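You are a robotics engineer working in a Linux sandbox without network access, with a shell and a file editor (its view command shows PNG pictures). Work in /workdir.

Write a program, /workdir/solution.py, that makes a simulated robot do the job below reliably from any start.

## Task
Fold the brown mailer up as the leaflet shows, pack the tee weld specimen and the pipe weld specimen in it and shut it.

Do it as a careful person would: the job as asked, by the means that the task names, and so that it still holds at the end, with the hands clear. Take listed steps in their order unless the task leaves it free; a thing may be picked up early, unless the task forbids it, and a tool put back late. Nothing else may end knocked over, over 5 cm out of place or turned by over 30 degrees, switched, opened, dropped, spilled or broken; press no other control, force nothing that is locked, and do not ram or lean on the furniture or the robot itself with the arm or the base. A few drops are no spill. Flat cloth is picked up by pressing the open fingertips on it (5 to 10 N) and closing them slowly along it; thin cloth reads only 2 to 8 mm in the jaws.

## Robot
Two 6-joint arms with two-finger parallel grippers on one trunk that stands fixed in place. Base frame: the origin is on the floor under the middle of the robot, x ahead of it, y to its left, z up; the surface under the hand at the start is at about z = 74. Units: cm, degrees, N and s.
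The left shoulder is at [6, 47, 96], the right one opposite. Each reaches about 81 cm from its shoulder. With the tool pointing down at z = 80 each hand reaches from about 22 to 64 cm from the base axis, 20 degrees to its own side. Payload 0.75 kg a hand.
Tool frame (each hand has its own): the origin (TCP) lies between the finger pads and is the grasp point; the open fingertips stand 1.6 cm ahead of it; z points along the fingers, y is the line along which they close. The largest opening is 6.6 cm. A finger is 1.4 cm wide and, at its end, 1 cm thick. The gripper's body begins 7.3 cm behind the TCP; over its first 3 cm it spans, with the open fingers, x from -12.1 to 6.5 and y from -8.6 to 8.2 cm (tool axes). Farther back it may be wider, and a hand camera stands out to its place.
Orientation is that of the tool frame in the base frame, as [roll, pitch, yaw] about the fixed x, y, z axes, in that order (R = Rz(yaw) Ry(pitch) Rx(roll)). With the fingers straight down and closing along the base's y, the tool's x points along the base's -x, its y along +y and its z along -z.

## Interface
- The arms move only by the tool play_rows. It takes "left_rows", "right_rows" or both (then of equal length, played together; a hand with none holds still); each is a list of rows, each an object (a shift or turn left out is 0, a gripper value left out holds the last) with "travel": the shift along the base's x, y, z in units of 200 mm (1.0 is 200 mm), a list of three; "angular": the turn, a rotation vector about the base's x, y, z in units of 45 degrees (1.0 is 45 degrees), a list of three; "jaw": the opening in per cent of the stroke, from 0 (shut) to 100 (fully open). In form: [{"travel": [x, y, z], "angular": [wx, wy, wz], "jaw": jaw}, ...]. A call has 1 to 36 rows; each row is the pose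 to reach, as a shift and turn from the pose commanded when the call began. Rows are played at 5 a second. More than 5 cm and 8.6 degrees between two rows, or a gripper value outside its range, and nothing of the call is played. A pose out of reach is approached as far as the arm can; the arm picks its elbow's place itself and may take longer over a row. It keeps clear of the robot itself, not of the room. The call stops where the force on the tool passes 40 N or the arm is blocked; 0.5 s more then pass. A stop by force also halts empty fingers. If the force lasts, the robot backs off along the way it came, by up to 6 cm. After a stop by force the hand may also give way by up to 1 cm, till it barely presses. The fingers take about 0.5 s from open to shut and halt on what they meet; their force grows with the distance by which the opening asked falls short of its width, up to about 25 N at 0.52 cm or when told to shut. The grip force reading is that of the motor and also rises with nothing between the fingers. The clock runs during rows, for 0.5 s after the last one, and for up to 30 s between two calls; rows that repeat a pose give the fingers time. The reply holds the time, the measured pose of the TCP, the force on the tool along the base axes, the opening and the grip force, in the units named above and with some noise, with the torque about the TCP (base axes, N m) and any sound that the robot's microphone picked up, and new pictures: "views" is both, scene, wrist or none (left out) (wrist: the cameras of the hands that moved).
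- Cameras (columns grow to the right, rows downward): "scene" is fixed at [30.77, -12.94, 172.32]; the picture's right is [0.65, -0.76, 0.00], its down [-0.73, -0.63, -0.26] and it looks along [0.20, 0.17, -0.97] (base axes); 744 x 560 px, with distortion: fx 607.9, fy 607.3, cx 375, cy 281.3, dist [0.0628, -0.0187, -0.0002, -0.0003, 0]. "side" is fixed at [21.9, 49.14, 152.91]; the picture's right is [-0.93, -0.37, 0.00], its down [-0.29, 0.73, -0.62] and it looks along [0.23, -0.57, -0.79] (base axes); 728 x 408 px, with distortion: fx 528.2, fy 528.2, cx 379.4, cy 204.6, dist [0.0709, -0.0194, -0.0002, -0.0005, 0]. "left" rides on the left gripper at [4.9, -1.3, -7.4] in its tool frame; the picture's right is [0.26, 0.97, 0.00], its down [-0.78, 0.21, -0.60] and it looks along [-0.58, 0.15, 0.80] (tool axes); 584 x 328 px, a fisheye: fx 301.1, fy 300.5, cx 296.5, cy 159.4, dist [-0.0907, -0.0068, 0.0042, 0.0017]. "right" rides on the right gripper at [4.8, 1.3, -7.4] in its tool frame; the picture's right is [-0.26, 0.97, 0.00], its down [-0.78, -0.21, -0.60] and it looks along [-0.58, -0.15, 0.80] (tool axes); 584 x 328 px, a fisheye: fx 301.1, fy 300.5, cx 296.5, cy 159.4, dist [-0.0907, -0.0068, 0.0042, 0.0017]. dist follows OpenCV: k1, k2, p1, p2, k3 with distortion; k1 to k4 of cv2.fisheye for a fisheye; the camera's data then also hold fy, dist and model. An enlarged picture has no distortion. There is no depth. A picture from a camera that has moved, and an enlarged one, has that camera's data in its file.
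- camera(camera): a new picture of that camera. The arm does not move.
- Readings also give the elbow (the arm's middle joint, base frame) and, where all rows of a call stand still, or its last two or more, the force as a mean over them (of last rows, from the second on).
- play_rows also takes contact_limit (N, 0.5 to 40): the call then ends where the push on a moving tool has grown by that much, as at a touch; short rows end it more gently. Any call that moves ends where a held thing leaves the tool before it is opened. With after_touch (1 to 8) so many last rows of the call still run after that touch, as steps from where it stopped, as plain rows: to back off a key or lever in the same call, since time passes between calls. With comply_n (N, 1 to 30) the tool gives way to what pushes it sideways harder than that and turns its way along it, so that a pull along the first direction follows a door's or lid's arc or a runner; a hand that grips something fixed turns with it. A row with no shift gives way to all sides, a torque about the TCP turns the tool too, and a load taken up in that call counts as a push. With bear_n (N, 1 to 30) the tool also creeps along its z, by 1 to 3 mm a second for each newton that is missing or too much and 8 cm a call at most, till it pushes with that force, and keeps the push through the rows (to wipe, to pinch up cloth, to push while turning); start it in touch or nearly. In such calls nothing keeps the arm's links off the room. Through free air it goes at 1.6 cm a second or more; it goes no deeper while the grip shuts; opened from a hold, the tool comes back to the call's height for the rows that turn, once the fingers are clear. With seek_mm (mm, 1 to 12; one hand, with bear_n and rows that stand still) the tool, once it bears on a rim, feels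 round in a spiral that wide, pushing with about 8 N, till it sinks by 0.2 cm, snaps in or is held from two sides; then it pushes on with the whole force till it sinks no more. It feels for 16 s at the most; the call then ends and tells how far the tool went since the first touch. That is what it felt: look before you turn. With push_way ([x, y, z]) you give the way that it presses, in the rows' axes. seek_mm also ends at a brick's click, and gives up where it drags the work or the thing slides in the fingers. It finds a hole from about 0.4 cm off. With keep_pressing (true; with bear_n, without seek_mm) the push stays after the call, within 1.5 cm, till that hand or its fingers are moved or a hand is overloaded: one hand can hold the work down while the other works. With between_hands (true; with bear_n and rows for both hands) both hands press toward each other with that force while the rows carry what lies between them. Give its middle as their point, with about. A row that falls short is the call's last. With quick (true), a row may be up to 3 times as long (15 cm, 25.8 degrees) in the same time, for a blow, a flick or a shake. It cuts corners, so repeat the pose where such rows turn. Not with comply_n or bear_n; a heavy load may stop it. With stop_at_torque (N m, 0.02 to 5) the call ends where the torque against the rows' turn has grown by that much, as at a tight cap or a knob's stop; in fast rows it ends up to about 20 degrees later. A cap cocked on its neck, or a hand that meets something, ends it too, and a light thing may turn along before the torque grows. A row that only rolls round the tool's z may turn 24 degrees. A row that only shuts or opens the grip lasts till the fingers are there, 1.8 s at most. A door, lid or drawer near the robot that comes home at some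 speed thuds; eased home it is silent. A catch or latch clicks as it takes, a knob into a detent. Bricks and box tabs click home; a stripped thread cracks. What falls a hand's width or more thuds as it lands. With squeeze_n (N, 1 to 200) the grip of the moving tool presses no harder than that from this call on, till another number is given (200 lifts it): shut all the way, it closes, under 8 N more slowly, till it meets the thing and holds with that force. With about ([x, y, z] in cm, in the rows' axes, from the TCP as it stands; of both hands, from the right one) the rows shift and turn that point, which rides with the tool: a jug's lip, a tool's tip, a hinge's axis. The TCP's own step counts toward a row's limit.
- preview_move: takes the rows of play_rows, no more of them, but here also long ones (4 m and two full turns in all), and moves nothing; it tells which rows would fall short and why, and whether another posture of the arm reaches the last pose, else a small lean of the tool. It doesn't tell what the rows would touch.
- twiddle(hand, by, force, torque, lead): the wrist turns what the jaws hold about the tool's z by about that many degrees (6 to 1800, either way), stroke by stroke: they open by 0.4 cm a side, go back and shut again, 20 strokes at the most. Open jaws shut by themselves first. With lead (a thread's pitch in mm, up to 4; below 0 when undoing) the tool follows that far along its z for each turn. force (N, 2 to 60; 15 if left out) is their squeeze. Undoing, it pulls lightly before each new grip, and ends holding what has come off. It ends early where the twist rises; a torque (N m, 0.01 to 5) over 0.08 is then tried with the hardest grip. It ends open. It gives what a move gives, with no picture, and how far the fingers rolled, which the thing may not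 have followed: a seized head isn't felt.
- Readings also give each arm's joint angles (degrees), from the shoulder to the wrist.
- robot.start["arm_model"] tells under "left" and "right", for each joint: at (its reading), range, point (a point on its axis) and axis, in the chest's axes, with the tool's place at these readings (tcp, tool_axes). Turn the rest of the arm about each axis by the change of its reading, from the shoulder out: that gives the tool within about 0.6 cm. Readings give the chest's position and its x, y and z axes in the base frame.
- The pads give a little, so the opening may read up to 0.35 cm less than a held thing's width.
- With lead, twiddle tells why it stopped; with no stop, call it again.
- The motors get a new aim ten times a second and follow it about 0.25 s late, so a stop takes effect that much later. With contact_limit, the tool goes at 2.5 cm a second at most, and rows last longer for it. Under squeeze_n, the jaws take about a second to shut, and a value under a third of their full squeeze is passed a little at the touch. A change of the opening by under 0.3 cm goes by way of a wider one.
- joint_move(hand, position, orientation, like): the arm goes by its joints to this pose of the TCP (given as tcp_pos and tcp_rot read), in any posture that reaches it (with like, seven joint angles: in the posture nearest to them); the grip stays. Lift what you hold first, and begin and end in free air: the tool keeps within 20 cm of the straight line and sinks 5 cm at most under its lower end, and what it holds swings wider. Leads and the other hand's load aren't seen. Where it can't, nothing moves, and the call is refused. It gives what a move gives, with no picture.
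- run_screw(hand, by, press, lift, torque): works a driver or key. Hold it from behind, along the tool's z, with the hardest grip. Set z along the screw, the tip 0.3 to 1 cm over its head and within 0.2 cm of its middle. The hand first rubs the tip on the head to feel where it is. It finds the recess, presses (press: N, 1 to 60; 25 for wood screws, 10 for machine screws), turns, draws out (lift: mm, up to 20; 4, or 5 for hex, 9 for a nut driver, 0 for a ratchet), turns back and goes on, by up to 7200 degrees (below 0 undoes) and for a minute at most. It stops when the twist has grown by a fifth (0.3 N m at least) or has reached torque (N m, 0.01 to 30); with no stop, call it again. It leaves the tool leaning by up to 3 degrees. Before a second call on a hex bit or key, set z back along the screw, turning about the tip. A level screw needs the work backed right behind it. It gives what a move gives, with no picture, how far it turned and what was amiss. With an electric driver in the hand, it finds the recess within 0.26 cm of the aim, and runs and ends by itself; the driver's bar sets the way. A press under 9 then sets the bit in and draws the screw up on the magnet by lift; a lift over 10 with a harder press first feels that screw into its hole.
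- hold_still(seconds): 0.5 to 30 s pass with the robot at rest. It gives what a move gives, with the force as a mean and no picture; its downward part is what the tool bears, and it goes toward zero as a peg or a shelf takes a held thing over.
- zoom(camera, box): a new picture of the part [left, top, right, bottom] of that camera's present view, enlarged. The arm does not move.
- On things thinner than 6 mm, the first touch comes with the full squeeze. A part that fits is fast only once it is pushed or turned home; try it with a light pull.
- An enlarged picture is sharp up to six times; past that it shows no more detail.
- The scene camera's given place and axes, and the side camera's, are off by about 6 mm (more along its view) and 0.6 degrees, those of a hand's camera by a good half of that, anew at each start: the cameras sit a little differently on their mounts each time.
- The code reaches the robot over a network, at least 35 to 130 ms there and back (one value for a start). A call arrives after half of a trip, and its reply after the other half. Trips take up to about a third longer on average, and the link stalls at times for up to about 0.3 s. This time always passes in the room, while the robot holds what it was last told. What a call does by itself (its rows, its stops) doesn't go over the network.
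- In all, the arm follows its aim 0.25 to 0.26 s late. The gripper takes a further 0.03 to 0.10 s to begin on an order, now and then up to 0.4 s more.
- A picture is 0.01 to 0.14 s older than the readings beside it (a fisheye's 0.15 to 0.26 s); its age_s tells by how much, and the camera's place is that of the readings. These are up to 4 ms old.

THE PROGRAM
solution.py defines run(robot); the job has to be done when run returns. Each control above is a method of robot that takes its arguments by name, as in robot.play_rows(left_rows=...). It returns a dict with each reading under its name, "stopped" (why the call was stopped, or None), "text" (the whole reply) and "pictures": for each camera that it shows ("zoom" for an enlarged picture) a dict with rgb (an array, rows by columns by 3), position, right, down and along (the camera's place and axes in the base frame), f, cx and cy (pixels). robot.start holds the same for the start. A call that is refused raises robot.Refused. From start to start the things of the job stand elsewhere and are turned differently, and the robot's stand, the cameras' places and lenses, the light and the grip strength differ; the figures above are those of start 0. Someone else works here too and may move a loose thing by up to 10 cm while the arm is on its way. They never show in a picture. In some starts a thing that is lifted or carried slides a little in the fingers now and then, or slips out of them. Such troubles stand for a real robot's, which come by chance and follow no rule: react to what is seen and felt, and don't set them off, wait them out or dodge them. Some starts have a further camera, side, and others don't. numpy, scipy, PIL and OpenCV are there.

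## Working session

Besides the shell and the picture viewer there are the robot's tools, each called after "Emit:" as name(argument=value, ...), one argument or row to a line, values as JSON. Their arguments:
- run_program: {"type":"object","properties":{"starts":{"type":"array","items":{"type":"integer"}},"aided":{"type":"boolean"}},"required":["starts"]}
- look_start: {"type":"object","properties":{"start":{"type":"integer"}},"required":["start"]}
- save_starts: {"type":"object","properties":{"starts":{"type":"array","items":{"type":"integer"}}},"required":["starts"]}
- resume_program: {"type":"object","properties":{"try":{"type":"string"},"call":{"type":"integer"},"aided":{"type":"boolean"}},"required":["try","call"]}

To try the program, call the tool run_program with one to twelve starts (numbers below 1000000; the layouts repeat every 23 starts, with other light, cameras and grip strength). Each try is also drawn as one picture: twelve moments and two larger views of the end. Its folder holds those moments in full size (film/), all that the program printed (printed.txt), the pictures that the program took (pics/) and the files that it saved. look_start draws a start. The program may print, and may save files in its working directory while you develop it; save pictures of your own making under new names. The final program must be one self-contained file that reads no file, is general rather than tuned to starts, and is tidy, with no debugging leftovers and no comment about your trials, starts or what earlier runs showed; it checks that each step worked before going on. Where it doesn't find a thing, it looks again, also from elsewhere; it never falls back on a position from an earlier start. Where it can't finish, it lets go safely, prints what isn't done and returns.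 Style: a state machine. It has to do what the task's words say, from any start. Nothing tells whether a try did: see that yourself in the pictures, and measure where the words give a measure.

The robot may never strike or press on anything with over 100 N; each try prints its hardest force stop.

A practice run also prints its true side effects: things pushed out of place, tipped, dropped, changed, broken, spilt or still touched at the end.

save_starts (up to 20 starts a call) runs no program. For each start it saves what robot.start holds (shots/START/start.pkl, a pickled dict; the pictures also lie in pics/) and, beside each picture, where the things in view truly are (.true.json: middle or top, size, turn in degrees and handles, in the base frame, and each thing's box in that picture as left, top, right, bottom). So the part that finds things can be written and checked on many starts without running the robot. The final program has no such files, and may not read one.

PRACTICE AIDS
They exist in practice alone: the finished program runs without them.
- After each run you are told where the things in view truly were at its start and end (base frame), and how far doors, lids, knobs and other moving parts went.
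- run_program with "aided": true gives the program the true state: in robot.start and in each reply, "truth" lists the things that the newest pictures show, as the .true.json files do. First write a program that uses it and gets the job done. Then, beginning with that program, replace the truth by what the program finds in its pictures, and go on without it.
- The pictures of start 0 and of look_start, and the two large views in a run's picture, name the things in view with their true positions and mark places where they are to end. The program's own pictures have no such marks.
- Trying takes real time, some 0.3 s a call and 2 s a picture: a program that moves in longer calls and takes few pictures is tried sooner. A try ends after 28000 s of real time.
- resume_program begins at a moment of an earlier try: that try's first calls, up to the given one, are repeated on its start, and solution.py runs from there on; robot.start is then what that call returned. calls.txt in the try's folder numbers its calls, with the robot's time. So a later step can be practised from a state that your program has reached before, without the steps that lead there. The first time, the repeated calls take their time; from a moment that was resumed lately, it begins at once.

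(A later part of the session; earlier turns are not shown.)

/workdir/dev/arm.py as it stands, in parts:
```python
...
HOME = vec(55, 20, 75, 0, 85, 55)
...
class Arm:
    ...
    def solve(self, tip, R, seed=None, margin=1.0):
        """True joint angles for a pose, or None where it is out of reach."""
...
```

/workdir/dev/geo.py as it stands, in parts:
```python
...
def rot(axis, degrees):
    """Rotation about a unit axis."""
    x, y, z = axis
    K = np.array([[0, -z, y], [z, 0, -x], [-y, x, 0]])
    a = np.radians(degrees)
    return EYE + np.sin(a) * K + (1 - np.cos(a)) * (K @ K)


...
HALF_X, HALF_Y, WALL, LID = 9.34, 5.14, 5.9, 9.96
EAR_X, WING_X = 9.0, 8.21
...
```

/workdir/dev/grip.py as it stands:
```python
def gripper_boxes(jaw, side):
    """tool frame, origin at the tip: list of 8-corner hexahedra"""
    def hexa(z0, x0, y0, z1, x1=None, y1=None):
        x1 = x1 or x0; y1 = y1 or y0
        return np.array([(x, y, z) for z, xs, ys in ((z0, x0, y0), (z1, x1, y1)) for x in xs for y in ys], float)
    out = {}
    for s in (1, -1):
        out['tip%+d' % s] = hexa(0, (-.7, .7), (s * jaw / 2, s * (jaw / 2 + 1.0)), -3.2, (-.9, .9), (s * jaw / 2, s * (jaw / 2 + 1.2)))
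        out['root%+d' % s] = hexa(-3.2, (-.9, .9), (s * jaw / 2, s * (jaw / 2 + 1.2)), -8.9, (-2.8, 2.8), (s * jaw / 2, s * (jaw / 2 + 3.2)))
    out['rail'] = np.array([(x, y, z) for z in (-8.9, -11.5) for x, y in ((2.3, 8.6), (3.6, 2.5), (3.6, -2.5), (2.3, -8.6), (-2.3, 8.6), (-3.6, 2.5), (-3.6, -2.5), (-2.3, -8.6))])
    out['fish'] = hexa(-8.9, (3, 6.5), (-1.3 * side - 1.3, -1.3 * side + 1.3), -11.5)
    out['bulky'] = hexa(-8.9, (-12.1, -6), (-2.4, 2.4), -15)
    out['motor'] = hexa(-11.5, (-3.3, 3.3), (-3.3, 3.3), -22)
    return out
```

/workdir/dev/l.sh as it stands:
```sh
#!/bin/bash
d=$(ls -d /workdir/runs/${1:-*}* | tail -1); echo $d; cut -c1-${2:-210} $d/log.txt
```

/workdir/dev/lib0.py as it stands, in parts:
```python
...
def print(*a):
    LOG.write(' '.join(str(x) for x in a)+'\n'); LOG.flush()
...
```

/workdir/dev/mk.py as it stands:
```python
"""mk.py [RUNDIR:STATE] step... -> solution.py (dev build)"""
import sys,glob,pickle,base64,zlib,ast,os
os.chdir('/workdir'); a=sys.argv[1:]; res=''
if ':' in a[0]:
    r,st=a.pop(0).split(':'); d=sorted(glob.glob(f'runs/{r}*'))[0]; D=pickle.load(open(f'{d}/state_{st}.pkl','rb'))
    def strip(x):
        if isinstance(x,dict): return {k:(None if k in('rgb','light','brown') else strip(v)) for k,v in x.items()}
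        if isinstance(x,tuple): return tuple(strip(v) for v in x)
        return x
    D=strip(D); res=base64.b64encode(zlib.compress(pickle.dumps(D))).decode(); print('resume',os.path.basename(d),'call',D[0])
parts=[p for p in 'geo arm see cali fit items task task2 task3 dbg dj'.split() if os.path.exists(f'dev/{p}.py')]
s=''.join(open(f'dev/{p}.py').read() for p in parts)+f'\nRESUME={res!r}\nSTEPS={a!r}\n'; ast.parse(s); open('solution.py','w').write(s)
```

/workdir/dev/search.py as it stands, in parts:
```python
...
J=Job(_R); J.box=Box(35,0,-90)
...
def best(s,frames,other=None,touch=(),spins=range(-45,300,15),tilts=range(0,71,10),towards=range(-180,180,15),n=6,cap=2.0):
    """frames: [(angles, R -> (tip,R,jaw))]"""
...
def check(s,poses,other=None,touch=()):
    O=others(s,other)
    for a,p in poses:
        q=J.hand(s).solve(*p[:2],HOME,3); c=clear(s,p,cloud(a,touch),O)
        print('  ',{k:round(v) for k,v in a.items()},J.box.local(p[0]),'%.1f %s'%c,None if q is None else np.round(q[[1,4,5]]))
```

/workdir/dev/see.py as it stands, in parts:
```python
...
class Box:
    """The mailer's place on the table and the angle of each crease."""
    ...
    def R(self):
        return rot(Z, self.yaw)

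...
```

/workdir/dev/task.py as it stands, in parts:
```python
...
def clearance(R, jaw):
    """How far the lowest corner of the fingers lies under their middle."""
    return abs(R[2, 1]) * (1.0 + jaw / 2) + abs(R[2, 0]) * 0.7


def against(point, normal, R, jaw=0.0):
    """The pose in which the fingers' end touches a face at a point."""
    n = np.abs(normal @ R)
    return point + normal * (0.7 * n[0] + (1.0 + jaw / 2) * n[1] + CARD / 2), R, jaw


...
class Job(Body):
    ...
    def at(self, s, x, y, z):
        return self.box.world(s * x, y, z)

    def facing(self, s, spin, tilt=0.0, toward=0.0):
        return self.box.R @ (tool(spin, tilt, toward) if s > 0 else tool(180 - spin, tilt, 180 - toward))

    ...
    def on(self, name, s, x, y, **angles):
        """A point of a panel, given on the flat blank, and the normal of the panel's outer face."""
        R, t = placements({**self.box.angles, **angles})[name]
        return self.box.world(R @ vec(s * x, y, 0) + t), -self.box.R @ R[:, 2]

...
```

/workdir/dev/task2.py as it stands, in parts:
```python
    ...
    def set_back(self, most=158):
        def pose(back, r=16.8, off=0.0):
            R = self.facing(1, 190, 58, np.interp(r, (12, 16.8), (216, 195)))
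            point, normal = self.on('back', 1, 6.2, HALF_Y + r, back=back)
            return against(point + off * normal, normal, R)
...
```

```bash
cd /workdir && cat dev/search.py dev/mock.py dev/clear.py; ls runs/032_start14
```

```text
import pickle,sys,os
for _p in 'geo arm see cali task task2 task3 grip'.split():
    if os.path.exists(f'/workdir/dev/{_p}.py'): exec(open(f'/workdir/dev/{_p}.py').read()) if _p not in('task','task2','task3') else None
exec(''.join(open(f'/workdir/dev/{p}.py').read() for p in('task','task2','task3') if os.path.exists(f'/workdir/dev/{p}.py')))
np.set_printoptions(precision=1,suppress=True,linewidth=200)
from scipy.spatial import ConvexHull
from functools import lru_cache
class _R: start=pickle.load(open('/workdir/shots/0/start.pkl','rb'))
J=Job(_R); J.box=Box(35,0,-90)
@lru_cache(None)
def hulls(jaw,side):
    o={}
    for n,B in gripper_boxes(jaw,side).items():
        H=ConvexHull(B); pts=np.concatenate([B]+[B[i]+(B[j]-B[i])*np.linspace(0,1,4)[1:-1,None] for i in range(len(B)) for j in range(i)])
        o[n]=(np.unique(H.equations.round(4),axis=0),pts,B)
    return o
PP={}
for n in NAMES:
    g=np.stack(np.meshgrid(np.arange(-22,22,1.),np.arange(-12,27,1.),[0]),-1).reshape(-1,3); PP[n]=np.r_[g[within(PANELS[n][3],g)],edge_points(PANELS[n][3],.6)[0]]
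def cloud(angles,touch=()):
    pl=placements({**J.box.angles,**angles}); W={n:J.box.world(PP[n]@pl[n][0].T+pl[n][1]) for n in NAMES}
    W={n:p for n,p in W.items() if p[:,2].max()>74.5}; lab=np.concatenate([[n]*len(p) for n,p in W.items()])
    return np.concatenate(list(W.values())),lab,np.isin(lab,touch)
def clear(s,pose,C,O=None):
    tip,R,jaw=pose; P,lab,touch=C; L=((P-tip)@R); near=np.abs(L).max(1)<24; best=(9,'')
    if O is not None: LO=(O-tip)@R
    for part,(E,pts,B) in hulls(round(jaw,1),-s).items():
        w=tip+B@R.T; d=(L@E[:,:3].T+E[:,3]).max(1); t=part[:3]
        d=d+np.where(touch,{'tip':3,'roo':1.0}.get(t,0),{'tip':.4}.get(t,0)); i=d.argmin()
        best=min(best,(d[i],t+'/'+lab[i]),(np.maximum(w[:,0]-16,w[:,2]-83).min()-2,t+'/trunk'))
        if t!='tip': best=min(best,(w[:,2].min()-74+(t=='roo'),t+'/table'))
        if O is not None: best=min(best,((LO@E[:,:3].T+E[:,3]).max(1).min()-1.5,t+'/other'))
    return best
def others(s,pose):
    return None if pose is None else np.concatenate([pose[0]+p@pose[1].T for _,p,_ in hulls(round(pose[2],1),s).values()])
def best(s,frames,other=None,touch=(),spins=range(-45,300,15),tilts=range(0,71,10),towards=range(-180,180,15),n=6,cap=2.0):
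    """frames: [(angles, R -> (tip,R,jaw))]"""
    Cs=[cloud(a,touch) for a,_ in frames]; O=others(s,other); res=[]; arm=J.hand(s)
    for tl in tilts:
        for tw in (towards if tl else [0]):
            for sp in spins:
                R=J.facing(s,sp,tl,tw); c=(9,'')
                for k,((a,f),C) in enumerate(zip(frames,Cs)):
                    d=clear(s,f(R),C,O); c=min(c,(d[0],d[1]+'@%d'%k))
                    if c[0]<-0.3: break
                else: res.append((min(c[0],cap),c[1],sp,tl,tw))
    res.sort(key=lambda r:(-round(r[0],1),r[3])); out=0
    for c,why,sp,tl,tw in res:
        R=J.facing(s,sp,tl,tw); qs=[arm.solve(*f(R)[:2],HOME,5) for _,f in (frames[0],frames[len(frames)//2],frames[-1])]
        if any(q is None for q in qs) or min(q[4] for q in qs)<18: continue
        print('  %.1f %s spin %d tilt %d toward %d q2 %.0f q5 %.0f q6 %.0f'%(c,why,sp,tl,tw,max(q[1] for q in qs),min(q[4] for q in qs),qs[0][5])); out+=1
        if out>=n: break
    if not out: print('  none of',len(res))
def check(s,poses,other=None,touch=()):
    O=others(s,other)
    for a,p in poses:
        q=J.hand(s).solve(*p[:2],HOME,3); c=clear(s,p,cloud(a,touch),O)
        print('  ',{k:round(v) for k,v in a.items()},J.box.local(p[0]),'%.1f %s'%c,None if q is None else np.round(q[[1,4,5]]))
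"""Kinematic stand-in: python3 dev/mock.py START  (runs solution.py in w/mock)"""
import sys,os,pickle,json,copy
os.makedirs('/workdir/w/mock',exist_ok=True); os.chdir('/workdir/w/mock')
G={'__name__':'sol'}; exec(compile(open('/workdir/solution.py').read(),'solution.py','exec'),G); globals().update({k:v for k,v in G.items() if not k.startswith('__')})
class Refused(Exception): pass
class Mock:
    Refused=Refused
    def __init__(s,st):
        s.start=pickle.load(open(f'/workdir/shots/{st}/start.pkl','rb')); s.t=0; s.n=0; s.np=0
        s.things=json.load(open(f'/workdir/shots/{st}/pics/000_scene.true.json'))['things']; s.start['truth']=s.things
        t=[t for t in s.things if t['name']=='brown mailer'][0]; s.box=Box(*t['centre'][:2],t['yaw'])
        s.a={h:Arm(h,s.start) for h in HANDS}; s.cmd={h:a.read for h,a in s.a.items()}; s.q={h:a.q.copy() for h,a in s.a.items()}; s.jaw={h:6.6 for h in HANDS}
        s.mount={}
        for h,a in s.a.items():
            v=View(s.start['pictures'][h]); p,R=a.read; s.mount[h]=((v.position-p)@R,R.T@v.axes)
        s.trace=[]; s.boxes={}
    def reply(s,text=''):
        r=dict(stopped=None,text=text,clock=s.t,pictures={},truth=s.things); s.n+=1
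        for h,a in s.a.items():
            p,R=a.chain(s.q[h])[:2]; p[2]=max(p[2],74.0+1.0*abs(R[2,1])*(1+s.jaw[h]/2)+0.7*abs(R[2,0]))
            r.update({h+'_tcp_pos':list(p-1.6*R[:,2]),h+'_tcp_rot':list(Rotation.from_matrix(R).as_euler('xyz',degrees=True)),h+'_joint angles':list(np.insert(s.q[h],2,0)),h+'_finger_gap':s.jaw[h],h+'_ft_force':[0,0,0],h+'_gripper_force':0})
        return r
    def joint_move(s,hand,position,orientation,like=None):
        R=from_euler(orientation); p=vec(*position)+1.6*R[:,2]; q=s.a[hand].solve(p,R,vec(*like)[JOINTS],0)
        assert q is not None; s.q[hand]=q; s.cmd[hand]=(p,R); s.t+=2; return s.reply()
    def play_rows(s,left_rows=None,right_rows=None,views=None,**k):
        json.dumps([left_rows,right_rows,k]); out={}
        for h,rows in (('left',left_rows),('right',right_rows)):
            if rows is None: continue
            assert 1<=len(rows)<=36; p0,R0=s.cmd[h]; p0=p0-1.6*R0[:,2]; pl,Rl=p0,R0; out[h]=[]
            for r in rows:
                p=p0+20*vec(*r['travel']); R=rot_of(np.radians(45*vec(*r['angular'])))@R0
                assert np.linalg.norm(p-pl)<=5 and np.degrees(np.linalg.norm(rotvec(R@Rl.T)))<=8.6,'row too long'; pl,Rl=p,R
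                q=s.a[h].solve(p+1.6*R[:,2],R,s.q[h],0); assert q is not None,('reach',h,p); s.q[h]=q; s.jaw[h]=r['jaw']*.066; s.cmd[h]=(p+1.6*R[:,2],R); out[h].append((*s.cmd[h],s.jaw[h],q))
        assert len({len(v) for v in out.values()})==1
        n=len(next(iter(out.values())))
        for i in range(n): s.trace.append({h:out[h][i] if h in out else (*s.cmd[h],s.jaw[h],s.q[h]) for h in HANDS}|{'tag':G.get('TAG',[''])[0],'call':s.n+1})
        s.t+=0.5+0.2*n; r=s.reply()
        if views in('wrist','both'): r['pictures']={h:s.pic(h) for h in out}
        return r
    def hold_still(s,seconds): s.t+=seconds; return s.reply()
    def pic(s,cam,box=None):
        p=dict(s.start['pictures'][cam]); s.np+=1
        if cam in HANDS:
            t,R=s.a[cam].chain(s.q[cam])[:2]; ax=R@s.mount[cam][1]; p.update(position=t+R@s.mount[cam][0],right=ax[:,0],down=ax[:,1],along=ax[:,2])
        if box is not None:
            k=744/(box[2]-box[0]); p=dict(p,f=p['f']*k,fy=None,cx=(p['cx']-box[0])*k,cy=(p['cy']-box[1])*k,dist=None,model=None,rgb=np.zeros((int((box[3]-box[1])*k),744,3),np.uint8))
        v=View(p); im=np.full_like(p['rgb'],200); pl=placements(s.box.angles)
        for n in NAMES:
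            P=s.box.world(edge_points(PANELS[n][3],0.1)[0]@pl[n][0].T+pl[n][1]); cv2.fillPoly(im,[np.round(np.clip(v.project(P),-3e3,3e3)*16).astype(np.int32)],(190,150,100),cv2.LINE_AA,4)
        p['rgb']=im; return p
    def camera(s,camera): s.n+=1; return dict(pictures={camera:s.pic(camera)},text='',truth=s.things)
    def zoom(s,camera,box): s.n+=1; return dict(pictures={'zoom':s.pic(camera,box)},text='',truth=s.things)
G['Arm'].order_for=lambda self,q,way: self.chain(q-self.offset)[:2]
m=Mock(int(sys.argv[1])); G['MOCK']=m; G['run'](m); print('calls',m.n,'pictures',m.np,'time',round(m.t))
if os.path.exists('/workdir/dev/clear.py'): exec(open('/workdir/dev/clear.py').read())
exec(open('/workdir/dev/grip.py').read())
from scipy.spatial import ConvexHull
from functools import lru_cache
@lru_cache(None)
def hulls(jaw,side):
    o={}
    for n,B in gripper_boxes(jaw,side).items():
        H=ConvexHull(B); pts=np.concatenate([B]+[B[i]+(B[j]-B[i])*np.linspace(0,1,6)[1:-1,None] for i in range(len(B)) for j in range(i)])
        o[n]=(np.unique(H.equations.round(4),axis=0),pts,B)
    return o
PP={}
for n in NAMES:
    g=np.stack(np.meshgrid(np.arange(-22,22,.7),np.arange(-12,27,.7),[0]),-1).reshape(-1,3); PP[n]=np.r_[g[within(PANELS[n][3],g)],edge_points(PANELS[n][3],.4)[0]]
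best={}; calls={}
for r in m.trace: calls.setdefault(r['call'],[]).append(r)
for c,rows in calls.items():
    if rows[0]['tag'] in('survey','calibrate') or c not in m.boxes: continue
    b0=m.boxes[c]; b1=m.boxes.get(min([k for k in m.boxes if k>c],default=c))
    for i,r in enumerate(rows):
        f=(i+1)/len(rows); b=Box(b0.x+f*(b1.x-b0.x),b0.y+f*(b1.y-b0.y),b0.yaw+f*(b1.yaw-b0.yaw),{k:b0.angles[k]+f*(b1.angles[k]-b0.angles[k]) for k in b0.angles}); pl=placements(b.angles)
        W={n:b.world(PP[n]@pl[n][0].T+pl[n][1]) for n in NAMES}; W={n:p for n,p in W.items() if p[:,2].max()>74.5}
        def rep(h,part,what,d,lim):
            k=(r['tag'],h[0],part.rstrip('+-1'),what)
            if d<lim and (k not in best or d<best[k][0]): best[k]=(d,c,f)
        for h in HANDS:
            rep(h,'q5','',r[h][3][4],22); rep(h,'q2lim','',70-r[h][3][1],5); tip,R,jaw=r[h][:3]; sd=1 if h=='left' else -1; Hs=hulls(round(jaw,1),sd)
            for part,(E,pts,B) in Hs.items():
                w=tip+B@R.T
                if part[:3]!='tip': rep(h,part,'table',w[:,2].min()-74,1.0)
                rep(h,part,'trunk',np.maximum(w[:,0]-16,w[:,2]-83).min(),2)
                for n,P in W.items(): rep(h,part,n,(((P-tip)@R)@E[:,:3].T+E[:,3]).max(1).min(),0.0 if part[:3]=='tip' else 0.6)
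                if h=='left' and np.linalg.norm(tip-r['right'][0])<32:
                    t2,R2,j2=r['right'][:3]
                    for p2,(E2,pts2,_) in hulls(round(j2,1),-1).items(): rep(h,part,'r.'+p2.rstrip('+-1'),(((t2+pts2@R2.T-tip)@R)@E[:,:3].T+E[:,3]).max(1).min(),2.0)
last=None
for k,(d,c,f) in sorted(best.items(),key=lambda t:t[1][1:]):
    if k[0]!=last: print('\n'+k[0],end=': '); last=k[0]
    print('%s.%s/%s %.1f#%d(%.1f)'%(*k[1:],d,c,f),end='; ')
print()
calls.txt
film
film.png
log.txt
look103.pkl
look126.pkl
look145.pkl
pics
printed.txt
solution.py
state_hold_flap_-1.pkl
state_lift_lid.pkl
state_lift_wing.pkl
state_raise_front.pkl
state_set_front.pkl
```

```bash
cd /workdir && cat > w/s1.py <<'E'
exec(open('/workdir/dev/search.py').read())
J.box=Box(36.5,0,-90); J.box.angles.update(front=86,back=40)
hold=(J.at(-1,17.8,0,0.3),J.facing(-1,0,18,180),6.6)
def P(back,r,x=6.2,off=0.):
    def f(R):
        p,n=J.on('back',1,x,HALF_Y+r,back=back); return against(p+off*n,n,R)
    return ({'back':back},f)
for b0 in (35,45):
  for r in (16.8,):
    print(b0,r); best(1,[P(b0,r,off=2),P(b0,r),P(60,r),P(80,r),P(100,r)],hold,('lid','tuck'),spins=range(60,240,20),tilts=(50,60,70,80),towards=range(150,215,10),n=5)
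E
time python3 w/s1.py
```

```text
35 16.8
  1.5 tip/wingR@3 spin 100 tilt 60 toward 180 q2 61 q5 47 q6 -25
  1.5 roo/tuck@2 spin 120 tilt 60 toward 180 q2 60 q5 47 q6 -45
  1.5 roo/wingR@1 spin 200 tilt 60 toward 180 q2 60 q5 47 q6 -125
  1.5 roo/wingR@4 spin 120 tilt 70 toward 180 q2 63 q5 54 q6 -55
  1.4 roo/tuck@2 spin 200 tilt 50 toward 180 q2 59 q5 43 q6 -112
45 16.8
  1.7 tip/wingR@4 spin 220 tilt 70 toward 190 q2 65 q5 63 q6 -140
  1.6 roo/tuck@3 spin 120 tilt 60 toward 170 q2 49 q5 37 q6 -59
  1.6 roo/tuck@2 spin 140 tilt 60 toward 180 q2 54 q5 47 q6 -66
  1.6 roo/wingR@1 spin 160 tilt 60 toward 180 q2 55 q5 47 q6 -85
  1.6 roo/wingR@1 spin 200 tilt 60 toward 180 q2 55 q5 47 q6 -126
real	0m14.116s
user	0m13.133s
sys	0m0.287s
```

```bash
cd /workdir && python3 - <<'E'
s=open('dev/task2.py').read()
s=s.replace("R = self.facing(1, 190, 58, np.interp(r, (12, 16.8), (216, 195)))","R = self.facing(1, 190, 58, np.interp(r, (12, 16.8), (216, np.interp(back, (45, 100), (178, 195)))))")
open('dev/task2.py','w').write(s)
E
python3 dev/mk.py 032:set_front set_back "fold_ear(1,'back')" "fold_ear(1,'front')" "unhold(-1)" && python3 dev/mock.py 14 && tail -3 w/mock/log.txt | cut -c1-200
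```

```text
resume 032_start14 call 157
calls 190 pictures 3 time 85

set_back: r.rail/wingR -0.0#167(1.0); 
fold_ear(1,'back'): r.tip/bearR -0.0#170(0.3); 
== done fold_ear_1_'front' call 184 t 77.0
LOOK #190 (36.5, -0.2, 74.1, -88.0, 0) front=88 back=88 fearR=90 bearR=90 wingR=3
== done unhold_-1 call 190 t 85.1
```

Emit:
resume_program(
  try="032_start14",
  call=157,
  aided=true,
)

```text
start 14: the program ran to its end; ended at 371 s after 33 calls; force stops 0; side effects: none; picture: runs/033_start14/film.png
truly, at the start (base frame, cm): brown mailer middle [36.5, -0.2, 74.1], turned -88.0 degrees; tee weld specimen middle [54.1, -17.2, 74.8], turned -37.0 degrees; brown mailer inside top [36.9, -0.1, 74.3], turned -88.0 degrees; pipe weld specimen middle [53.1, 17.1, 74.8], turned 166.0 degrees; brown mailer left outer wall middle [36.0, 12.1, 74.1], turned to -0.0 degrees (shut 90.0, open 0.0); brown mailer left wall top middle [35.9, 15.4, 74.1], turned to -0.0 degrees (shut 90.0, open 0.0); brown mailer left back ear middle [44.0, 11.4, 74.1], turned to 0.0 degrees (shut 90.0, open 0.0); brown mailer left inner wall middle [35.8, 18.6, 74.1], turned to -0.0 degrees (shut 90.0, open 0.0); brown mailer left front ear middle [28.1, 10.8, 74.1], turned to -0.0 degrees (shut 90.0, open 0.0); brown mailer left lid wing middle [52.2, 10.8, 74.1], turned to 0.0 degrees (shut 90.0, open 0.0); brown mailer back wall middle [44.6, 0.2, 74.1], turned to -0.0 degrees (shut 90.0, open 0.0); brown mailer front wall middle [28.5, -0.5, 74.1], turned to -0.0 degrees (shut 90.0, open 0.0); brown mailer right front ear middle [29.0, -11.7, 74.1], turned to -0.0 degrees (shut 90.0, open 0.0); brown mailer right wall top middle [37.1, -15.7, 74.1], turned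 to -0.0 degrees (shut 90.0, open 0.0); brown mailer right inner wall middle [37.3, -18.9, 74.1], turned to -0.0 degrees (shut 90.0, open 0.0); brown mailer lid middle [52.6, 0.5, 74.1], turned to -0.0 degrees (shut 90.0, open 0.0)
truly, at the end (base frame, cm): brown mailer middle [38.8, 1.1, 74.1], turned -83.0 degrees; tee weld specimen middle [54.1, -17.2, 74.8], turned -37.0 degrees; brown mailer inside top [39.2, 1.2, 74.3], turned -83.0 degrees; pipe weld specimen middle [53.1, 17.1, 74.8], turned 166.0 degrees; brown mailer left lid wing middle [44.1, 12.2, 85.0], turned to 0.5 degrees (shut 90.0, open 0.0); brown mailer left front ear middle [32.0, 11.6, 76.9], turned to -0.8 degrees (shut 90.0, open 0.0); brown mailer left inner wall middle [36.4, 19.7, 74.1], turned to 0.5 degrees (shut 90.0, open 0.0); brown mailer right front ear middle [34.8, -10.7, 76.9], turned to 0.7 degrees (shut 90.0, open 0.0); brown mailer right lid wing middle [45.6, -8.2, 85.1], turned to 29.3 degrees (shut 90.0, open 0.0); brown mailer left wall top middle [36.8, 16.6, 74.2], turned to -0.5 degrees (shut 90.0, open 0.0); brown mailer right inner wall middle [41.1, -17.5, 74.2], turned to 0.0 degrees (shut 90.0, open 0.0); brown mailer left outer wall middle [37.2, 13.3, 74.2], turned to 0.1 degrees (shut 90.0, open 0.0); brown mailer left back ear middle [43.2, 13.0, 76.9], turned to -7.7 degrees (shut 90.0, open 0.0); brown mailer right wall top middle [40.7, -14.4, 74.2], turned to 1.2 degrees (shut 90.0, open 0.0); brown mailer right outer wall middle [40.3, -11.1, 74.2], turned to 0.0 degrees (shut 90.0, open 0.0); brown mailer right back ear middle [43.3, -7.9, 77.2], turned to 76.3 degrees (shut 90.0, open 0.0)
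truly, parts that move: brown mailer left outer wall turns from 90 (shut) to 0 (open) degrees: -0 at the start, -0.1 to 0.8 on the way, 0.1 at the end; brown mailer left wall top turns from 90 (shut) to 0 (open) degrees: -0 at the start, -0.9 to 2 on the way, -0.5 at the end; brown mailer left back ear turns from 90 (shut) to 0 (open) degrees: 0 at the start, -20.8 to 0.6 on the way, -7.7 at the end; brown mailer left inner wall turns from 90 (shut) to 0 (open) degrees: -0 at the start, -0 to 2.3 on the way, 0.5 at the end; brown mailer left front ear turns from 90 (shut) to 0 (open) degrees: -0 at the start, -13.7 to 0.4 on the way, -0.8 at the end; brown mailer left lid wing turns from 90 (shut) to 0 (open) degrees: 0 at the start, 0 to 0.6 on the way, 0.5 at the end; brown mailer back wall turns from 90 (shut) to 0 (open) degrees: -0 at the start, -0 to 145.4 on the way, 81.6 at the end; brown mailer front wall turns from 90 (shut) to 0 (open) degrees: -0 at the start, -0 to 143 on the way, 95.7 at the end
```

```bash
cd /workdir && dev/l.sh
```

```text
/workdir/runs/033_start14
back 100 t290 #159 r[ 6.29  3.67 16.84] e[0.09 0.37 0.01] F[-9 13 -6] g0.0 | (36.8, 0.4, 75.3, -89.0, 4) back=99 lid=6 wingR=3 topL=2 innerL=2
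back 128 t293 #160 r[ 6.37 -3.78 13.99] e[ 0.17  0.53 -0.04] F[-7 12 -7] g0.0 | (36.7, 0.3, 75.2, -89.0, 4) front=85 lid=6 wingR=3 topL=2 innerL=2
slid 12 t295 #161 r[ 6.18 -1.56 10.16] e[-0.02 -0.01  0.06] F[  7 -10   4] g0.0 | (36.7, 0.3, 74.2, -89.0, 0) front=85 lid=5 wingR=3
slid 8 t297 #162 r[6.1  0.81 7.06] e[-0.1  -0.11  0.12] F[  7 -10   6] g0.0 | (36.7, 0.3, 74.2, -89.0, 0) back=130 lid=4 wingR=3
slid 4.5 t298 #163 r[6.13 2.93 4.46] e[-0.07 -0.15  0.27] F[  6 -11   7] g0.0 | (36.7, 0.3, 74.2, -89.0, 0) back=133 wingR=3
back 140 t299 #164 r[6.14 2.81 4.1 ] e[-0.06  0.61  0.51] F[-8 15 -5] g0.0 | (36.7, 0.3, 74.2, -89.0, 0) back=135 wingR=3
back 158 t300 #165 r[6.14 2.52 3.7 ] e[-0.06  1.33  1.36] F[-2  7 11] g0.0 | (36.7, 0.3, 74.1, -89.0, 0) back=140 bearR=-5 wingR=3 bearL=-5
held t311 #166 | (36.6, 0.3, 74.2, -89.0, 0) back=145 bearR=-21 wingR=3 bearL=-21
back 89 t313 #167 r[6.26 6.12 4.47] e[ 0.06 -0.08 -0.1 ] F[  7 -14   6] g0.0 | (36.5, 0.2, 74.2, -89.0, 0) back=97 bearR=-8 wingR=3 bearL=-8
let go t316 #168 r[20.87  0.07 10.01] e[-0.13  0.07  0.01] F[-3 12 -6] g0.0 | (36.5, 0.2, 74.2, -90.0, 0) bearR=-8 wingR=3 bearL=-8
== done set_back call 168 t 315.6
bearR 45 t322 #170 r[12.22  4.19  3.17] e[0.19 0.57 0.12] F[-4  8 -8] g0.0 | (36.1, 0.1, 74.2, -91.0, 0) back=95 bearR=28 wingR=3 bearL=-8
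bearR 90 t324 #171 r[11.61  3.79  3.13] e[1.65 1.53 0.04] F[16 -5  9] g0.0 | (35.5, 0.0, 74.2, -93.0, 0) back=95 bearR=27 wingR=4 bearL=-8
bearR 135 t326 #172 r[10.54  5.8   3.31] e[2.85 3.06 0.24] F[19 -4 11] g0.0 | (37.0, 0.5, 74.3, -89.0, 1) back=96 bearR=39 wingR=11 bearL=-8
bearR 166 t328 #173 r[9.53 6.88 3.3 ] e[2.93 3.21 0.25] F[17 -4  8] g0.0 | (37.4, 0.6, 74.2, -87.0, 0) back=83 bearR=98 wingR=42 bearL=-8
bearR 75 t337 #175 r[10.56  2.59  3.25] e[-0.24  0.06  0.17] F[-7  6 -8] g0.0 | (37.5, 0.6, 74.2, -87.0, 0) front=85 bearR=78 wingR=29 bearL=-8
let go t339 #176 r[19.78  0.16  8.21] e[-0.22  0.16  0.21] F[-5  6 -8] g0.0 | (37.5, 0.6, 74.2, -87.0, 0) bearR=76 wingR=29 bearL=-8
== done fold_ear_1_'back' call 176 t 338.7
fearR 45 t345 #178 r[12.15 -4.04  2.97] e[ 0.04 -0.34 -0.07] F[ 5 -7  6] g0.0 | (37.5, 0.6, 74.2, -87.0, 0) front=88 fearR=9 bearR=76 bearL=-8
fearR 90 t347 #179 r[10.06 -2.14  2.98] e[ 0.51  0.12 -0.11] F[10 -9  8] g0.0 | (38.3, 0.8, 74.2, -85.0, 0) front=105 fearR=8 bearR=76 wingR=29 bearL=-8
fearR 135 t349 #180 r[ 7.65 -3.1   3.02] e[-0.08 -0.4  -0.06] F[ 4 -7  7] g0.0 | (38.7, 1.0, 74.2, -83.0, 0) front=104 fearR=3 bearR=76 bearL=-8
fearR 166 t350 #181 r[ 6.74 -3.61  2.99] e[ 0.09 -0.13 -0.06] F[ 6 -5  5] g0.0 | (38.8, 1.0, 74.2, -83.0, 0) front=100 fearR=2 bearR=76 bearL=-8
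fearR 75 t360 #183 r[10.17 -2.54  3.21] e[-0.27 -0.1   0.13] F[-6  6 -8] g0.0 | (38.8, 1.0, 74.2, -83.0, 0) front=96 fearR=5 bearR=76 bearL=-8
let go t361 #184 r[19.9   0.13  8.02] e[-0.1   0.13  0.02] F[-3  8 -8] g0.0 | (38.9, 1.0, 74.2, -83.0, 0) bearR=76 wingR=29 bearL=-8
== done fold_ear_1_'front' call 184 t 361.3
LOOK #190 (38.8, 1.1, 74.1, -83.0, 0) front=96 back=82 bearR=76 wingR=29 bearL=-8
== done unhold_-1 call 190 t 370.4
```

View /workdir/runs/033_start14/film.png

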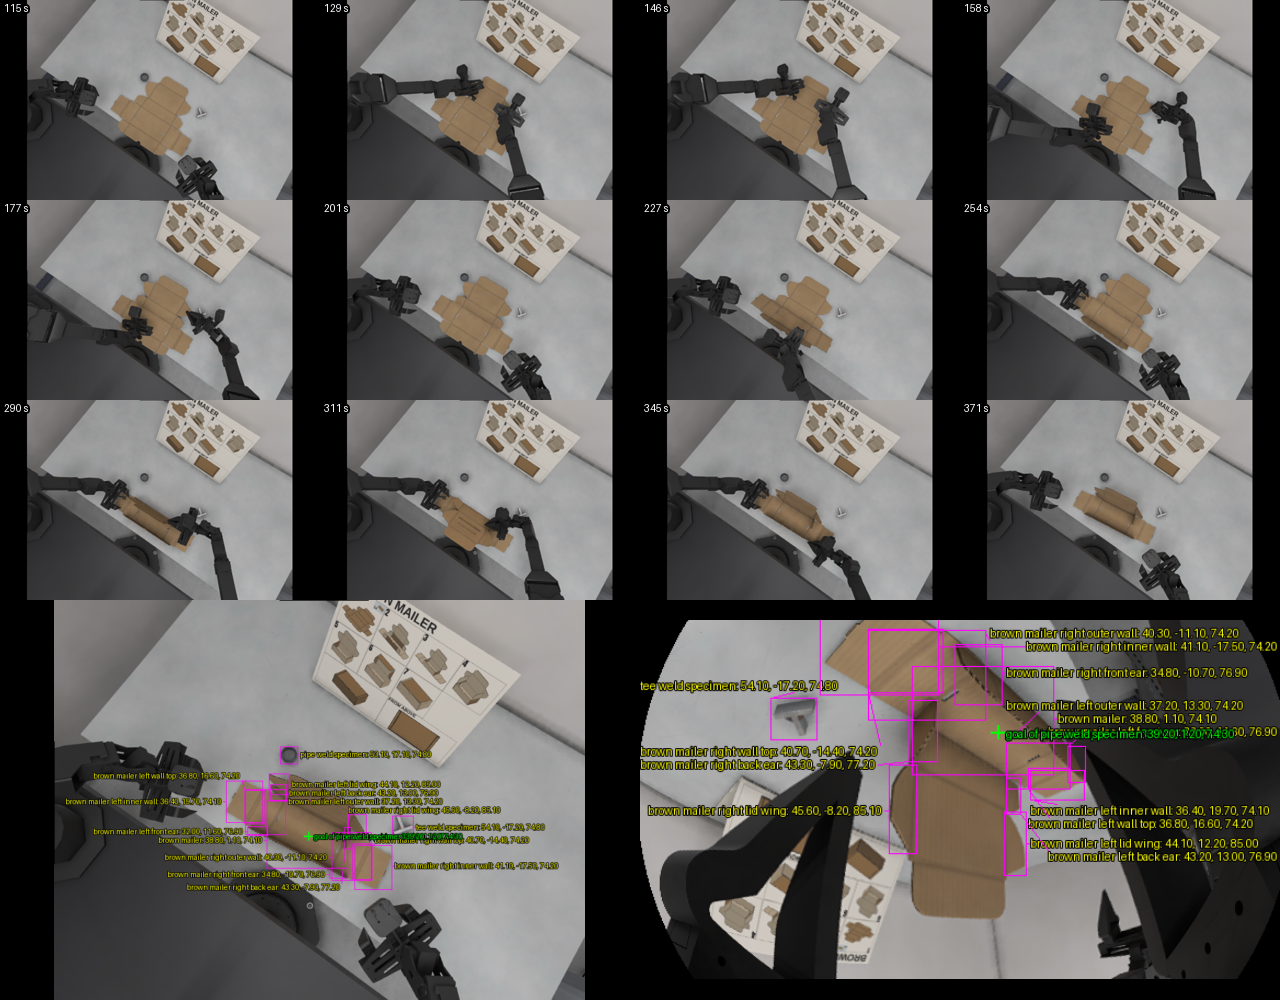

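```bash
cd /workdir && cat dev/grip.py && cat > w/s1.py <<'E'
exec(open('/workdir/dev/search.py').read())
J.box=Box(36.5,0,-90); J.box.angles.update(front=88,back=90)
print('holder')
def H(b): return ({'back':b},lambda R:(J.at(-1,1.5,0,0.2+clearance(R,6.6)),R,6.6))
best(-1,[H(84),H(98)],None,(),spins=[75,90,105,255,270,285],tilts=(10,15,20,25,30),towards=range(60,181,15),n=6,cap=4)
def P(back,ear,r,z=2.9):
    def f(R):
        p,n=J.on('bearR',1,EAR_X+r,HALF_Y+z,back=back,bearR=ear); return against(p,n,R)
    return ({'back':back,'bearR':ear},f)
for ear,r in ((0,3.8),(45,3.6),(90,3.4),(125,3.2),(150,3.2)):
    print(ear); best(1,[P(84,ear,r),P(90,ear,r),P(98,ear,r)],None,('bearR',),spins=range(-30,260,20),tilts=(30,40,50,60,70),towards=range(100,231,15),n=4,cap=4)
E
time python3 w/s1.py
```

```text
def gripper_boxes(jaw, side):
    """tool frame, origin at the tip: list of 8-corner hexahedra"""
    def hexa(z0, x0, y0, z1, x1=None, y1=None):
        x1 = x1 or x0; y1 = y1 or y0
        return np.array([(x, y, z) for z, xs, ys in ((z0, x0, y0), (z1, x1, y1)) for x in xs for y in ys], float)
    out = {}
    for s in (1, -1):
        out['tip%+d' % s] = hexa(0, (-.7, .7), (s * jaw / 2, s * (jaw / 2 + 1.0)), -3.2, (-.9, .9), (s * jaw / 2, s * (jaw / 2 + 1.2)))
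        out['root%+d' % s] = hexa(-3.2, (-.9, .9), (s * jaw / 2, s * (jaw / 2 + 1.2)), -8.9, (-2.8, 2.8), (s * jaw / 2, s * (jaw / 2 + 3.2)))
    out['rail'] = np.array([(x, y, z) for z in (-8.9, -11.5) for x, y in ((2.3, 8.6), (3.6, 2.5), (3.6, -2.5), (2.3, -8.6), (-2.3, 8.6), (-3.6, 2.5), (-3.6, -2.5), (-2.3, -8.6))])
    out['fish'] = hexa(-8.9, (3, 6.5), (-1.3 * side - 1.3, -1.3 * side + 1.3), -11.5)
    out['bulky'] = hexa(-8.9, (-12.1, -6), (-2.4, 2.4), -15)
    out['motor'] = hexa(-11.5, (-3.3, 3.3), (-3.3, 3.3), -22)
    return out
holder
  0.6 roo/front@0 spin 270 tilt 25 toward 120 q2 41 q5 30 q6 -98
  0.5 fis/lid@1 spin 270 tilt 20 toward 90 q2 48 q5 49 q6 -102
  0.5 roo/front@0 spin 270 tilt 25 toward 60 q2 55 q5 69 q6 -103
  0.4 fis/lid@1 spin 255 tilt 20 toward 60 q2 55 q5 67 q6 -92
  0.4 fis/lid@1 spin 270 tilt 20 toward 75 q2 51 q5 58 q6 -104
  0.4 fis/lid@1 spin 270 tilt 20 toward 105 q2 45 q5 41 q6 -103
0
  2.3 rai/wingR@1 spin 150 tilt 50 toward 190 q2 43 q5 52 q6 -88
  2.2 bul/wingR@1 spin 230 tilt 50 toward 190 q2 43 q5 52 q6 -169
  2.2 bul/wingR@0 spin 170 tilt 50 toward 205 q2 48 q5 64 q6 -92
  2.2 rai/wingR@0 spin 170 tilt 50 toward 220 q2 55 q5 77 q6 -77
45
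  2.3 rai/fearR@0 spin 170 tilt 50 toward 130 q2 31 q5 27 q6 133
  2.1 bul/wingR@2 spin 90 tilt 50 toward 130 q2 31 q5 27 q6 -147
  2.1 rai/wingR@2 spin 110 tilt 50 toward 160 q2 33 q5 32 q6 -101
  2.0 rai/wingR@2 spin 190 tilt 50 toward 145 q2 32 q5 28 q6 147
90
  1.6 rai/wingR@2 spin 170 tilt 50 toward 145 q2 32 q5 26 q6 164
  1.5 bul/wingR@2 spin 130 tilt 60 toward 160 q2 38 q5 44 q6 -135
  1.4 rai/table@2 spin 70 tilt 50 toward 145 q2 32 q5 26 q6 -96
  1.4 bul/wingR@2 spin 90 tilt 50 toward 145 q2 32 q5 26 q6 -116
125
  1.0 roo/fearR@2 spin 250 tilt 50 toward 145 q2 34 q5 24 q6 83
  0.9 bul/wingR@2 spin 70 tilt 50 toward 145 q2 34 q5 24 q6 -97
  0.6 fis/wingR@2 spin 250 tilt 30 toward 100 q2 35 q5 32 q6 -65
  0.6 fis/wingR@2 spin 250 tilt 30 toward 115 q2 33 q5 21 q6 -65
150
  0.6 roo/fearR@2 spin 250 tilt 40 toward 115 q2 35 q5 21 q6 -26
  0.5 roo/fearR@2 spin 250 tilt 40 toward 100 q2 38 q5 33 q6 -42
  0.5 roo/front@2 spin 230 tilt 40 toward 115 q2 35 q5 21 q6 -7
  0.4 fis/wingR@2 spin 250 tilt 30 toward 100 q2 37 q5 33 q6 -67
real	0m25.388s
user	0m22.712s
sys	0m0.346s
```

```bash
cd /workdir && cat > w/s1.py <<'E'
exec(open('/workdir/dev/search.py').read())
J.box=Box(36.5,0,-90); J.box.angles.update(front=90,back=90)
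for x in (-2.6,5.5):
  for sp,tl in ((0,10),(0,15),(0,20),(0,25),(180,20),(180,30),(180,40)):
    print(x,sp,tl,end=''); check(-1,[({'back':97},(J.at(-1,x,-5.14,2.2),J.facing(-1,sp,tl,180),0.2))],None,('front',))
hold=(J.at(-1,-2.6,-5.14,2.2),J.facing(-1,0,15,180),0.2)
def P(back,ear,r,z=2.9):
    def f(R):
        p,n=J.on('bearR',1,EAR_X+r,HALF_Y+z,back=back,bearR=ear); return against(p,n,R)
    return ({'back':back,'bearR':ear},f)
for ear,r in ((0,3.8),(45,3.6),(90,3.4),(120,3.4)):
    print(ear); best(1,[P(84,ear,r),P(90,ear,r),P(97,ear,r)],hold,('bearR',),spins=range(60,200,10),tilts=(45,50,55,60),towards=range(130,201,10),n=5,cap=4)
def Q(ear,r,z=2.9):
    def f(R):
        p,n=J.on('fearR',1,EAR_X+r,-HALF_Y-z,fearR=ear); return against(p,n,R)
    return ({'back':97,'bearR':72,'fearR':ear},f)
print('front')
best(1,[Q(0,3.8),Q(45,3.6),Q(90,3.4),Q(125,3.4)],hold,('fearR',),spins=range(-40,220,20),tilts=(20,30,40,50,60),towards=range(130,221,15),n=8,cap=4)
E
time python3 w/s1.py
```

```text
-2.6 0 10   {'back': 97} [ 2.6 -5.1  2.2] 0.1 rai/lid [ 47.  52. 148.]
-2.6 0 15   {'back': 97} [ 2.6 -5.1  2.2] 0.1 rai/lid [ 45.  45. 143.]
-2.6 0 20   {'back': 97} [ 2.6 -5.1  2.2] 0.1 rai/lid [ 43.  38. 137.]
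-2.6 0 25   {'back': 97} [ 2.6 -5.1  2.2] -0.0 bul/fearL [ 42.  32. 129.]
-2.6 180 20   {'back': 97} [ 2.6 -5.1  2.2] 0.1 rai/lid [ 43.  38. -43.]
-2.6 180 30   {'back': 97} [ 2.6 -5.1  2.2] 0.1 rai/lid [ 41.  27. -63.]
-2.6 180 40   {'back': 97} [ 2.6 -5.1  2.2] 0.0 fis/front [  40.   23. -100.]
5.5 0 10   {'back': 97} [-5.5 -5.1  2.2] 0.1 rai/lid [ 36.  42. 140.]
5.5 0 15   {'back': 97} [-5.5 -5.1  2.2] 0.1 rai/lid [ 34.  36. 134.]
5.5 0 20   {'back': 97} [-5.5 -5.1  2.2] 0.1 rai/lid [ 33.  30. 124.]
5.5 0 25   {'back': 97} [-5.5 -5.1  2.2] 0.1 rai/lid [ 32.  26. 111.]
5.5 180 20   {'back': 97} [-5.5 -5.1  2.2] 0.1 rai/lid [ 33.  31. -56.]
5.5 180 30   {'back': 97} [-5.5 -5.1  2.2] 0.1 roo/fearL [ 32.  24. -86.]
5.5 180 40   {'back': 97} [-5.5 -5.1  2.2] 0.1 roo/fearL [  33.   26. -123.]
0
  2.8 tip/back@0 spin 160 tilt 55 toward 190 q2 45 q5 55 q6 -104
  2.8 bul/wingR@0 spin 170 tilt 55 toward 190 q2 45 q5 55 q6 -114
  2.8 bul/wingR@0 spin 170 tilt 55 toward 200 q2 49 q5 63 q6 -101
  2.8 bul/wingR@0 spin 180 tilt 55 toward 200 q2 48 q5 63 q6 -111
  2.7 fis/table@0 spin 170 tilt 55 toward 180 q2 42 q5 48 q6 -129
45
  2.6 bul/wingR@2 spin 120 tilt 55 toward 150 q2 34 q5 37 q6 -137
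  2.6 bul/wingR@2 spin 140 tilt 55 toward 150 q2 34 q5 37 q6 -157
  2.5 rai/other@0 spin 130 tilt 55 toward 150 q2 34 q5 37 q6 -147
  2.5 fis/table@2 spin 150 tilt 55 toward 150 q2 34 q5 37 q6 -167
  2.5 bul/wingR@2 spin 130 tilt 55 toward 160 q2 35 q5 39 q6 -128
90
  1.6 bul/wingR@2 spin 140 tilt 60 toward 160 q2 38 q5 45 q6 -145
  1.5 bul/wingR@2 spin 130 tilt 60 toward 160 q2 38 q5 44 q6 -135
  1.5 fis/table@2 spin 150 tilt 60 toward 160 q2 38 q5 44 q6 -155
  1.4 fis/table@2 spin 160 tilt 60 toward 160 q2 38 q5 44 q6 -165
  1.3 bul/wingR@2 spin 180 tilt 55 toward 170 q2 37 q5 40 q6 -161
120
  0.8 rai/wingR@2 spin 180 tilt 60 toward 170 q2 40 q5 45 q6 -166
  0.7 bul/wingR@2 spin 160 tilt 60 toward 160 q2 39 q5 42 q6 -164
  0.7 rai/wingR@2 spin 190 tilt 60 toward 160 q2 39 q5 42 q6 166
  0.6 roo/fearR@2 spin 60 tilt 55 toward 150 q2 36 q5 33 q6 -79
  0.5 rai/wingR@2 spin 70 tilt 55 toward 160 q2 36 q5 35 q6 -69
front
  1.1 rai/table@0 spin 120 tilt 60 toward 160 q2 37 q5 46 q6 -137
  0.8 bul/wingR@3 spin 80 tilt 50 toward 175 q2 34 q5 35 q6 -64
  0.8 roo/bearR@3 spin 100 tilt 50 toward 190 q2 37 q5 44 q6 -59
  0.8 bul/wingR@3 spin 160 tilt 60 toward 175 q2 38 q5 48 q6 -155
  0.7 bul/wingR@3 spin 140 tilt 50 toward 160 q2 32 q5 30 q6 -150
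  0.6 rai/other@3 spin 60 tilt 50 toward 160 q2 32 q5 30 q6 -70
  0.6 rai/wingR@3 spin 180 tilt 60 toward 190 q2 42 q5 53 q6 -150
  0.5 rai/trunk@0 spin 140 tilt 60 toward 160 q2 37 q5 46 q6 -157
real	0m24.508s
user	0m24.017s
sys	0m0.186s
```

```bash
cd /workdir && cat > w/s1.py <<'E'
exec(open('/workdir/dev/search.py').read())
J.box=Box(36.5,0,-90); J.box.angles.update(front=86,back=90)
hold=(J.at(-1,-2.6,-5.3,2.2),J.box.R@rot(X,4)@J.box.R.T@J.facing(-1,0,15,180),0.2)
def Q(ear,r,z=3.2):
    def f(R):
        p,n=J.on('fearR',1,EAR_X+r,-HALF_Y-z,fearR=ear); return against(p,n,R)
    return ({'back':95,'bearR':72,'fearR':ear},f)
for ear,r in ((0,3.6),(60,3.4),(95,3.2),(125,3.2)):
    print(ear); best(1,[Q(ear,r)],hold,('fearR',),spins=range(-40,220,20),tilts=(30,40,50,60),towards=range(120,221,15),n=6,cap=4)
E
time python3 w/s1.py
```

```text
0
  2.8 roo/fearR@0 spin 160 tilt 50 toward 180 q2 29 q5 41 q6 -136
  2.7 tip/front@0 spin 180 tilt 50 toward 180 q2 29 q5 41 q6 -155
  2.6 fis/wingR@0 spin -40 tilt 30 toward 195 q2 26 q5 33 q6 126
  2.6 rai/other@0 spin 60 tilt 40 toward 165 q2 23 q5 22 q6 -44
  2.6 rai/other@0 spin 80 tilt 40 toward 165 q2 23 q5 22 q6 -63
  2.6 rai/other@0 spin 60 tilt 40 toward 180 q2 25 q5 29 q6 -16
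60
  2.5 rai/table@0 spin 80 tilt 50 toward 165 q2 29 q5 35 q6 -74
  2.4 rai/other@0 spin 40 tilt 50 toward 135 q2 28 q5 32 q6 -92
  2.4 tip/front@0 spin 80 tilt 50 toward 150 q2 28 q5 32 q6 -103
  2.4 rai/table@0 spin 80 tilt 50 toward 180 q2 31 q5 40 q6 -47
  2.3 tip/bearR@0 spin 160 tilt 60 toward 180 q2 36 q5 52 q6 -139
  2.2 tip/bearR@0 spin -20 tilt 40 toward 165 q2 26 q5 21 q6 50
95
  2.0 rai/other@0 spin 80 tilt 50 toward 165 q2 30 q5 32 q6 -71
  2.0 tip/bearR@0 spin 160 tilt 60 toward 165 q2 35 q5 47 q6 -162
  1.9 rai/wingR@0 spin 60 tilt 50 toward 165 q2 30 q5 32 q6 -51
  1.9 bul/tuck@0 spin 160 tilt 50 toward 165 q2 30 q5 32 q6 -151
  1.9 bul/wingR@0 spin 80 tilt 50 toward 180 q2 33 q5 39 q6 -43
  1.9 tip/bearR@0 spin 140 tilt 60 toward 150 q2 34 q5 47 q6 -166
125
  1.8 tip/other@0 spin 160 tilt 60 toward 165 q2 36 q5 46 q6 -162
  1.2 bul/wingR@0 spin 120 tilt 60 toward 165 q2 36 q5 46 q6 -121
  1.2 bul/wingR@0 spin 140 tilt 60 toward 165 q2 36 q5 46 q6 -142
  1.2 rai/wingR@0 spin 200 tilt 60 toward 165 q2 36 q5 46 q6 158
  1.1 rai/other@0 spin 60 tilt 50 toward 165 q2 31 q5 31 q6 -50
  1.1 roo/front@0 spin 140 tilt 60 toward 150 q2 35 q5 45 q6 -166
real	0m6.491s
user	0m6.618s
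sys	0m0.084s
```

```bash
cd /workdir && cat > w/s1.py <<'E'
exec(open('/workdir/dev/search.py').read())
J.box=Box(36.5,0,-90); a=J.right; print(a.low,a.high)
for lean in (0,12,25):
  for spin in (270,90):
    print('lean',lean,'spin',spin)
    for tilt,p in ((55,(20,-2,2)),(45,(20,-2,2)),(35,(17,-2,8)),(25,(10,-2,11)),(15,(7,-2,8)),(0,(9,-2,2))):
        R=J.box.R@rot(X,lean)@J.box.R.T@J.facing(1,spin,tilt,180); q=a.solve(J.at(1,*p),R,HOME,-50)
        print('   ',tilt,None if q is None else np.round(q),end='')
    print()
E
time python3 w/s1.py
```

```text
[-175. -104.    2. -175. -105. -175.] [175.  70. 178. 175. 126. 175.]
lean 0 spin 270
    55 [ 18.  35. 130.  97.  52. 109.]    45 [ 22.  29. 129.  90.  41. 121.]    35 [ 32.  17. 124.  60.  34. 162.]    25 [  44.   20.  107.   28.   39. -156.]    15 [  50.   29.   95.   13.   46. -138.]    0 [  53.   39.   88.   -0.   53. -127.]
lean 0 spin 90
    55 [ 18.  35. 130.  97.  52. -71.]    45 [ 22.  29. 129.  89.  41. -59.]    35 [ 32.  17. 124.  60.  34. -18.]    25 [ 44.  20. 107.  29.  39.  24.]    15 [50. 29. 95. 13. 46. 42.]    0 [53. 39. 88.  0. 53. 53.]
lean 12 spin 270
    55 [ 20.  34. 135. 111.  51.  88.]    45 [ 25.  28. 135. 110.  38.  95.]    35 [ 35.  14. 130.  77.  22. 141.]    25 [  49.   16.  114.   19.   25. -149.]    15 [  55.   25.  102.   -2.   34. -125.]    0 [  58.   36.   95.  -15.   43. -112.]
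lean 12 spin 90
    55 [ 20.  34. 135. 110.  51. -92.]    45 [ 25.  28. 135. 110.  38. -85.]    35 [ 35.  14. 130.  77.  22. -39.]    25 [ 49.  16. 114.  19.  25.  31.]    15 [ 55.  25. 102.  -2.  34.  54.]    0 [ 58.  36.  95. -15.  43.  68.]
lean 25 spin 270
    55 [ 22.  35. 139. 125.  55.  66.]    45 [ 28.  29. 141. 134.  43.  66.]    35 [ 40.  13. 137. 129.  16.  86.]    25 [  54.   14.  120.  -18.   12. -115.]    15 [ 60.  24. 109. -32.  25. -96.]    0 [ 63.  35. 102. -38.  38. -88.]
lean 25 spin 90
    55 [  22.   35.  139.  125.   55. -114.]    45 [  28.   29.  141.  134.   43. -114.]    35 [ 40.  13. 137. 129.  16. -93.]    25 [ 54.  14. 120. -18.  12.  65.]    15 [ 60.  24. 109. -32.  25.  83.]    0 [ 63.  35. 102. -38.  38.  92.]
real	0m1.330s
user	0m1.411s
sys	0m0.092s
```

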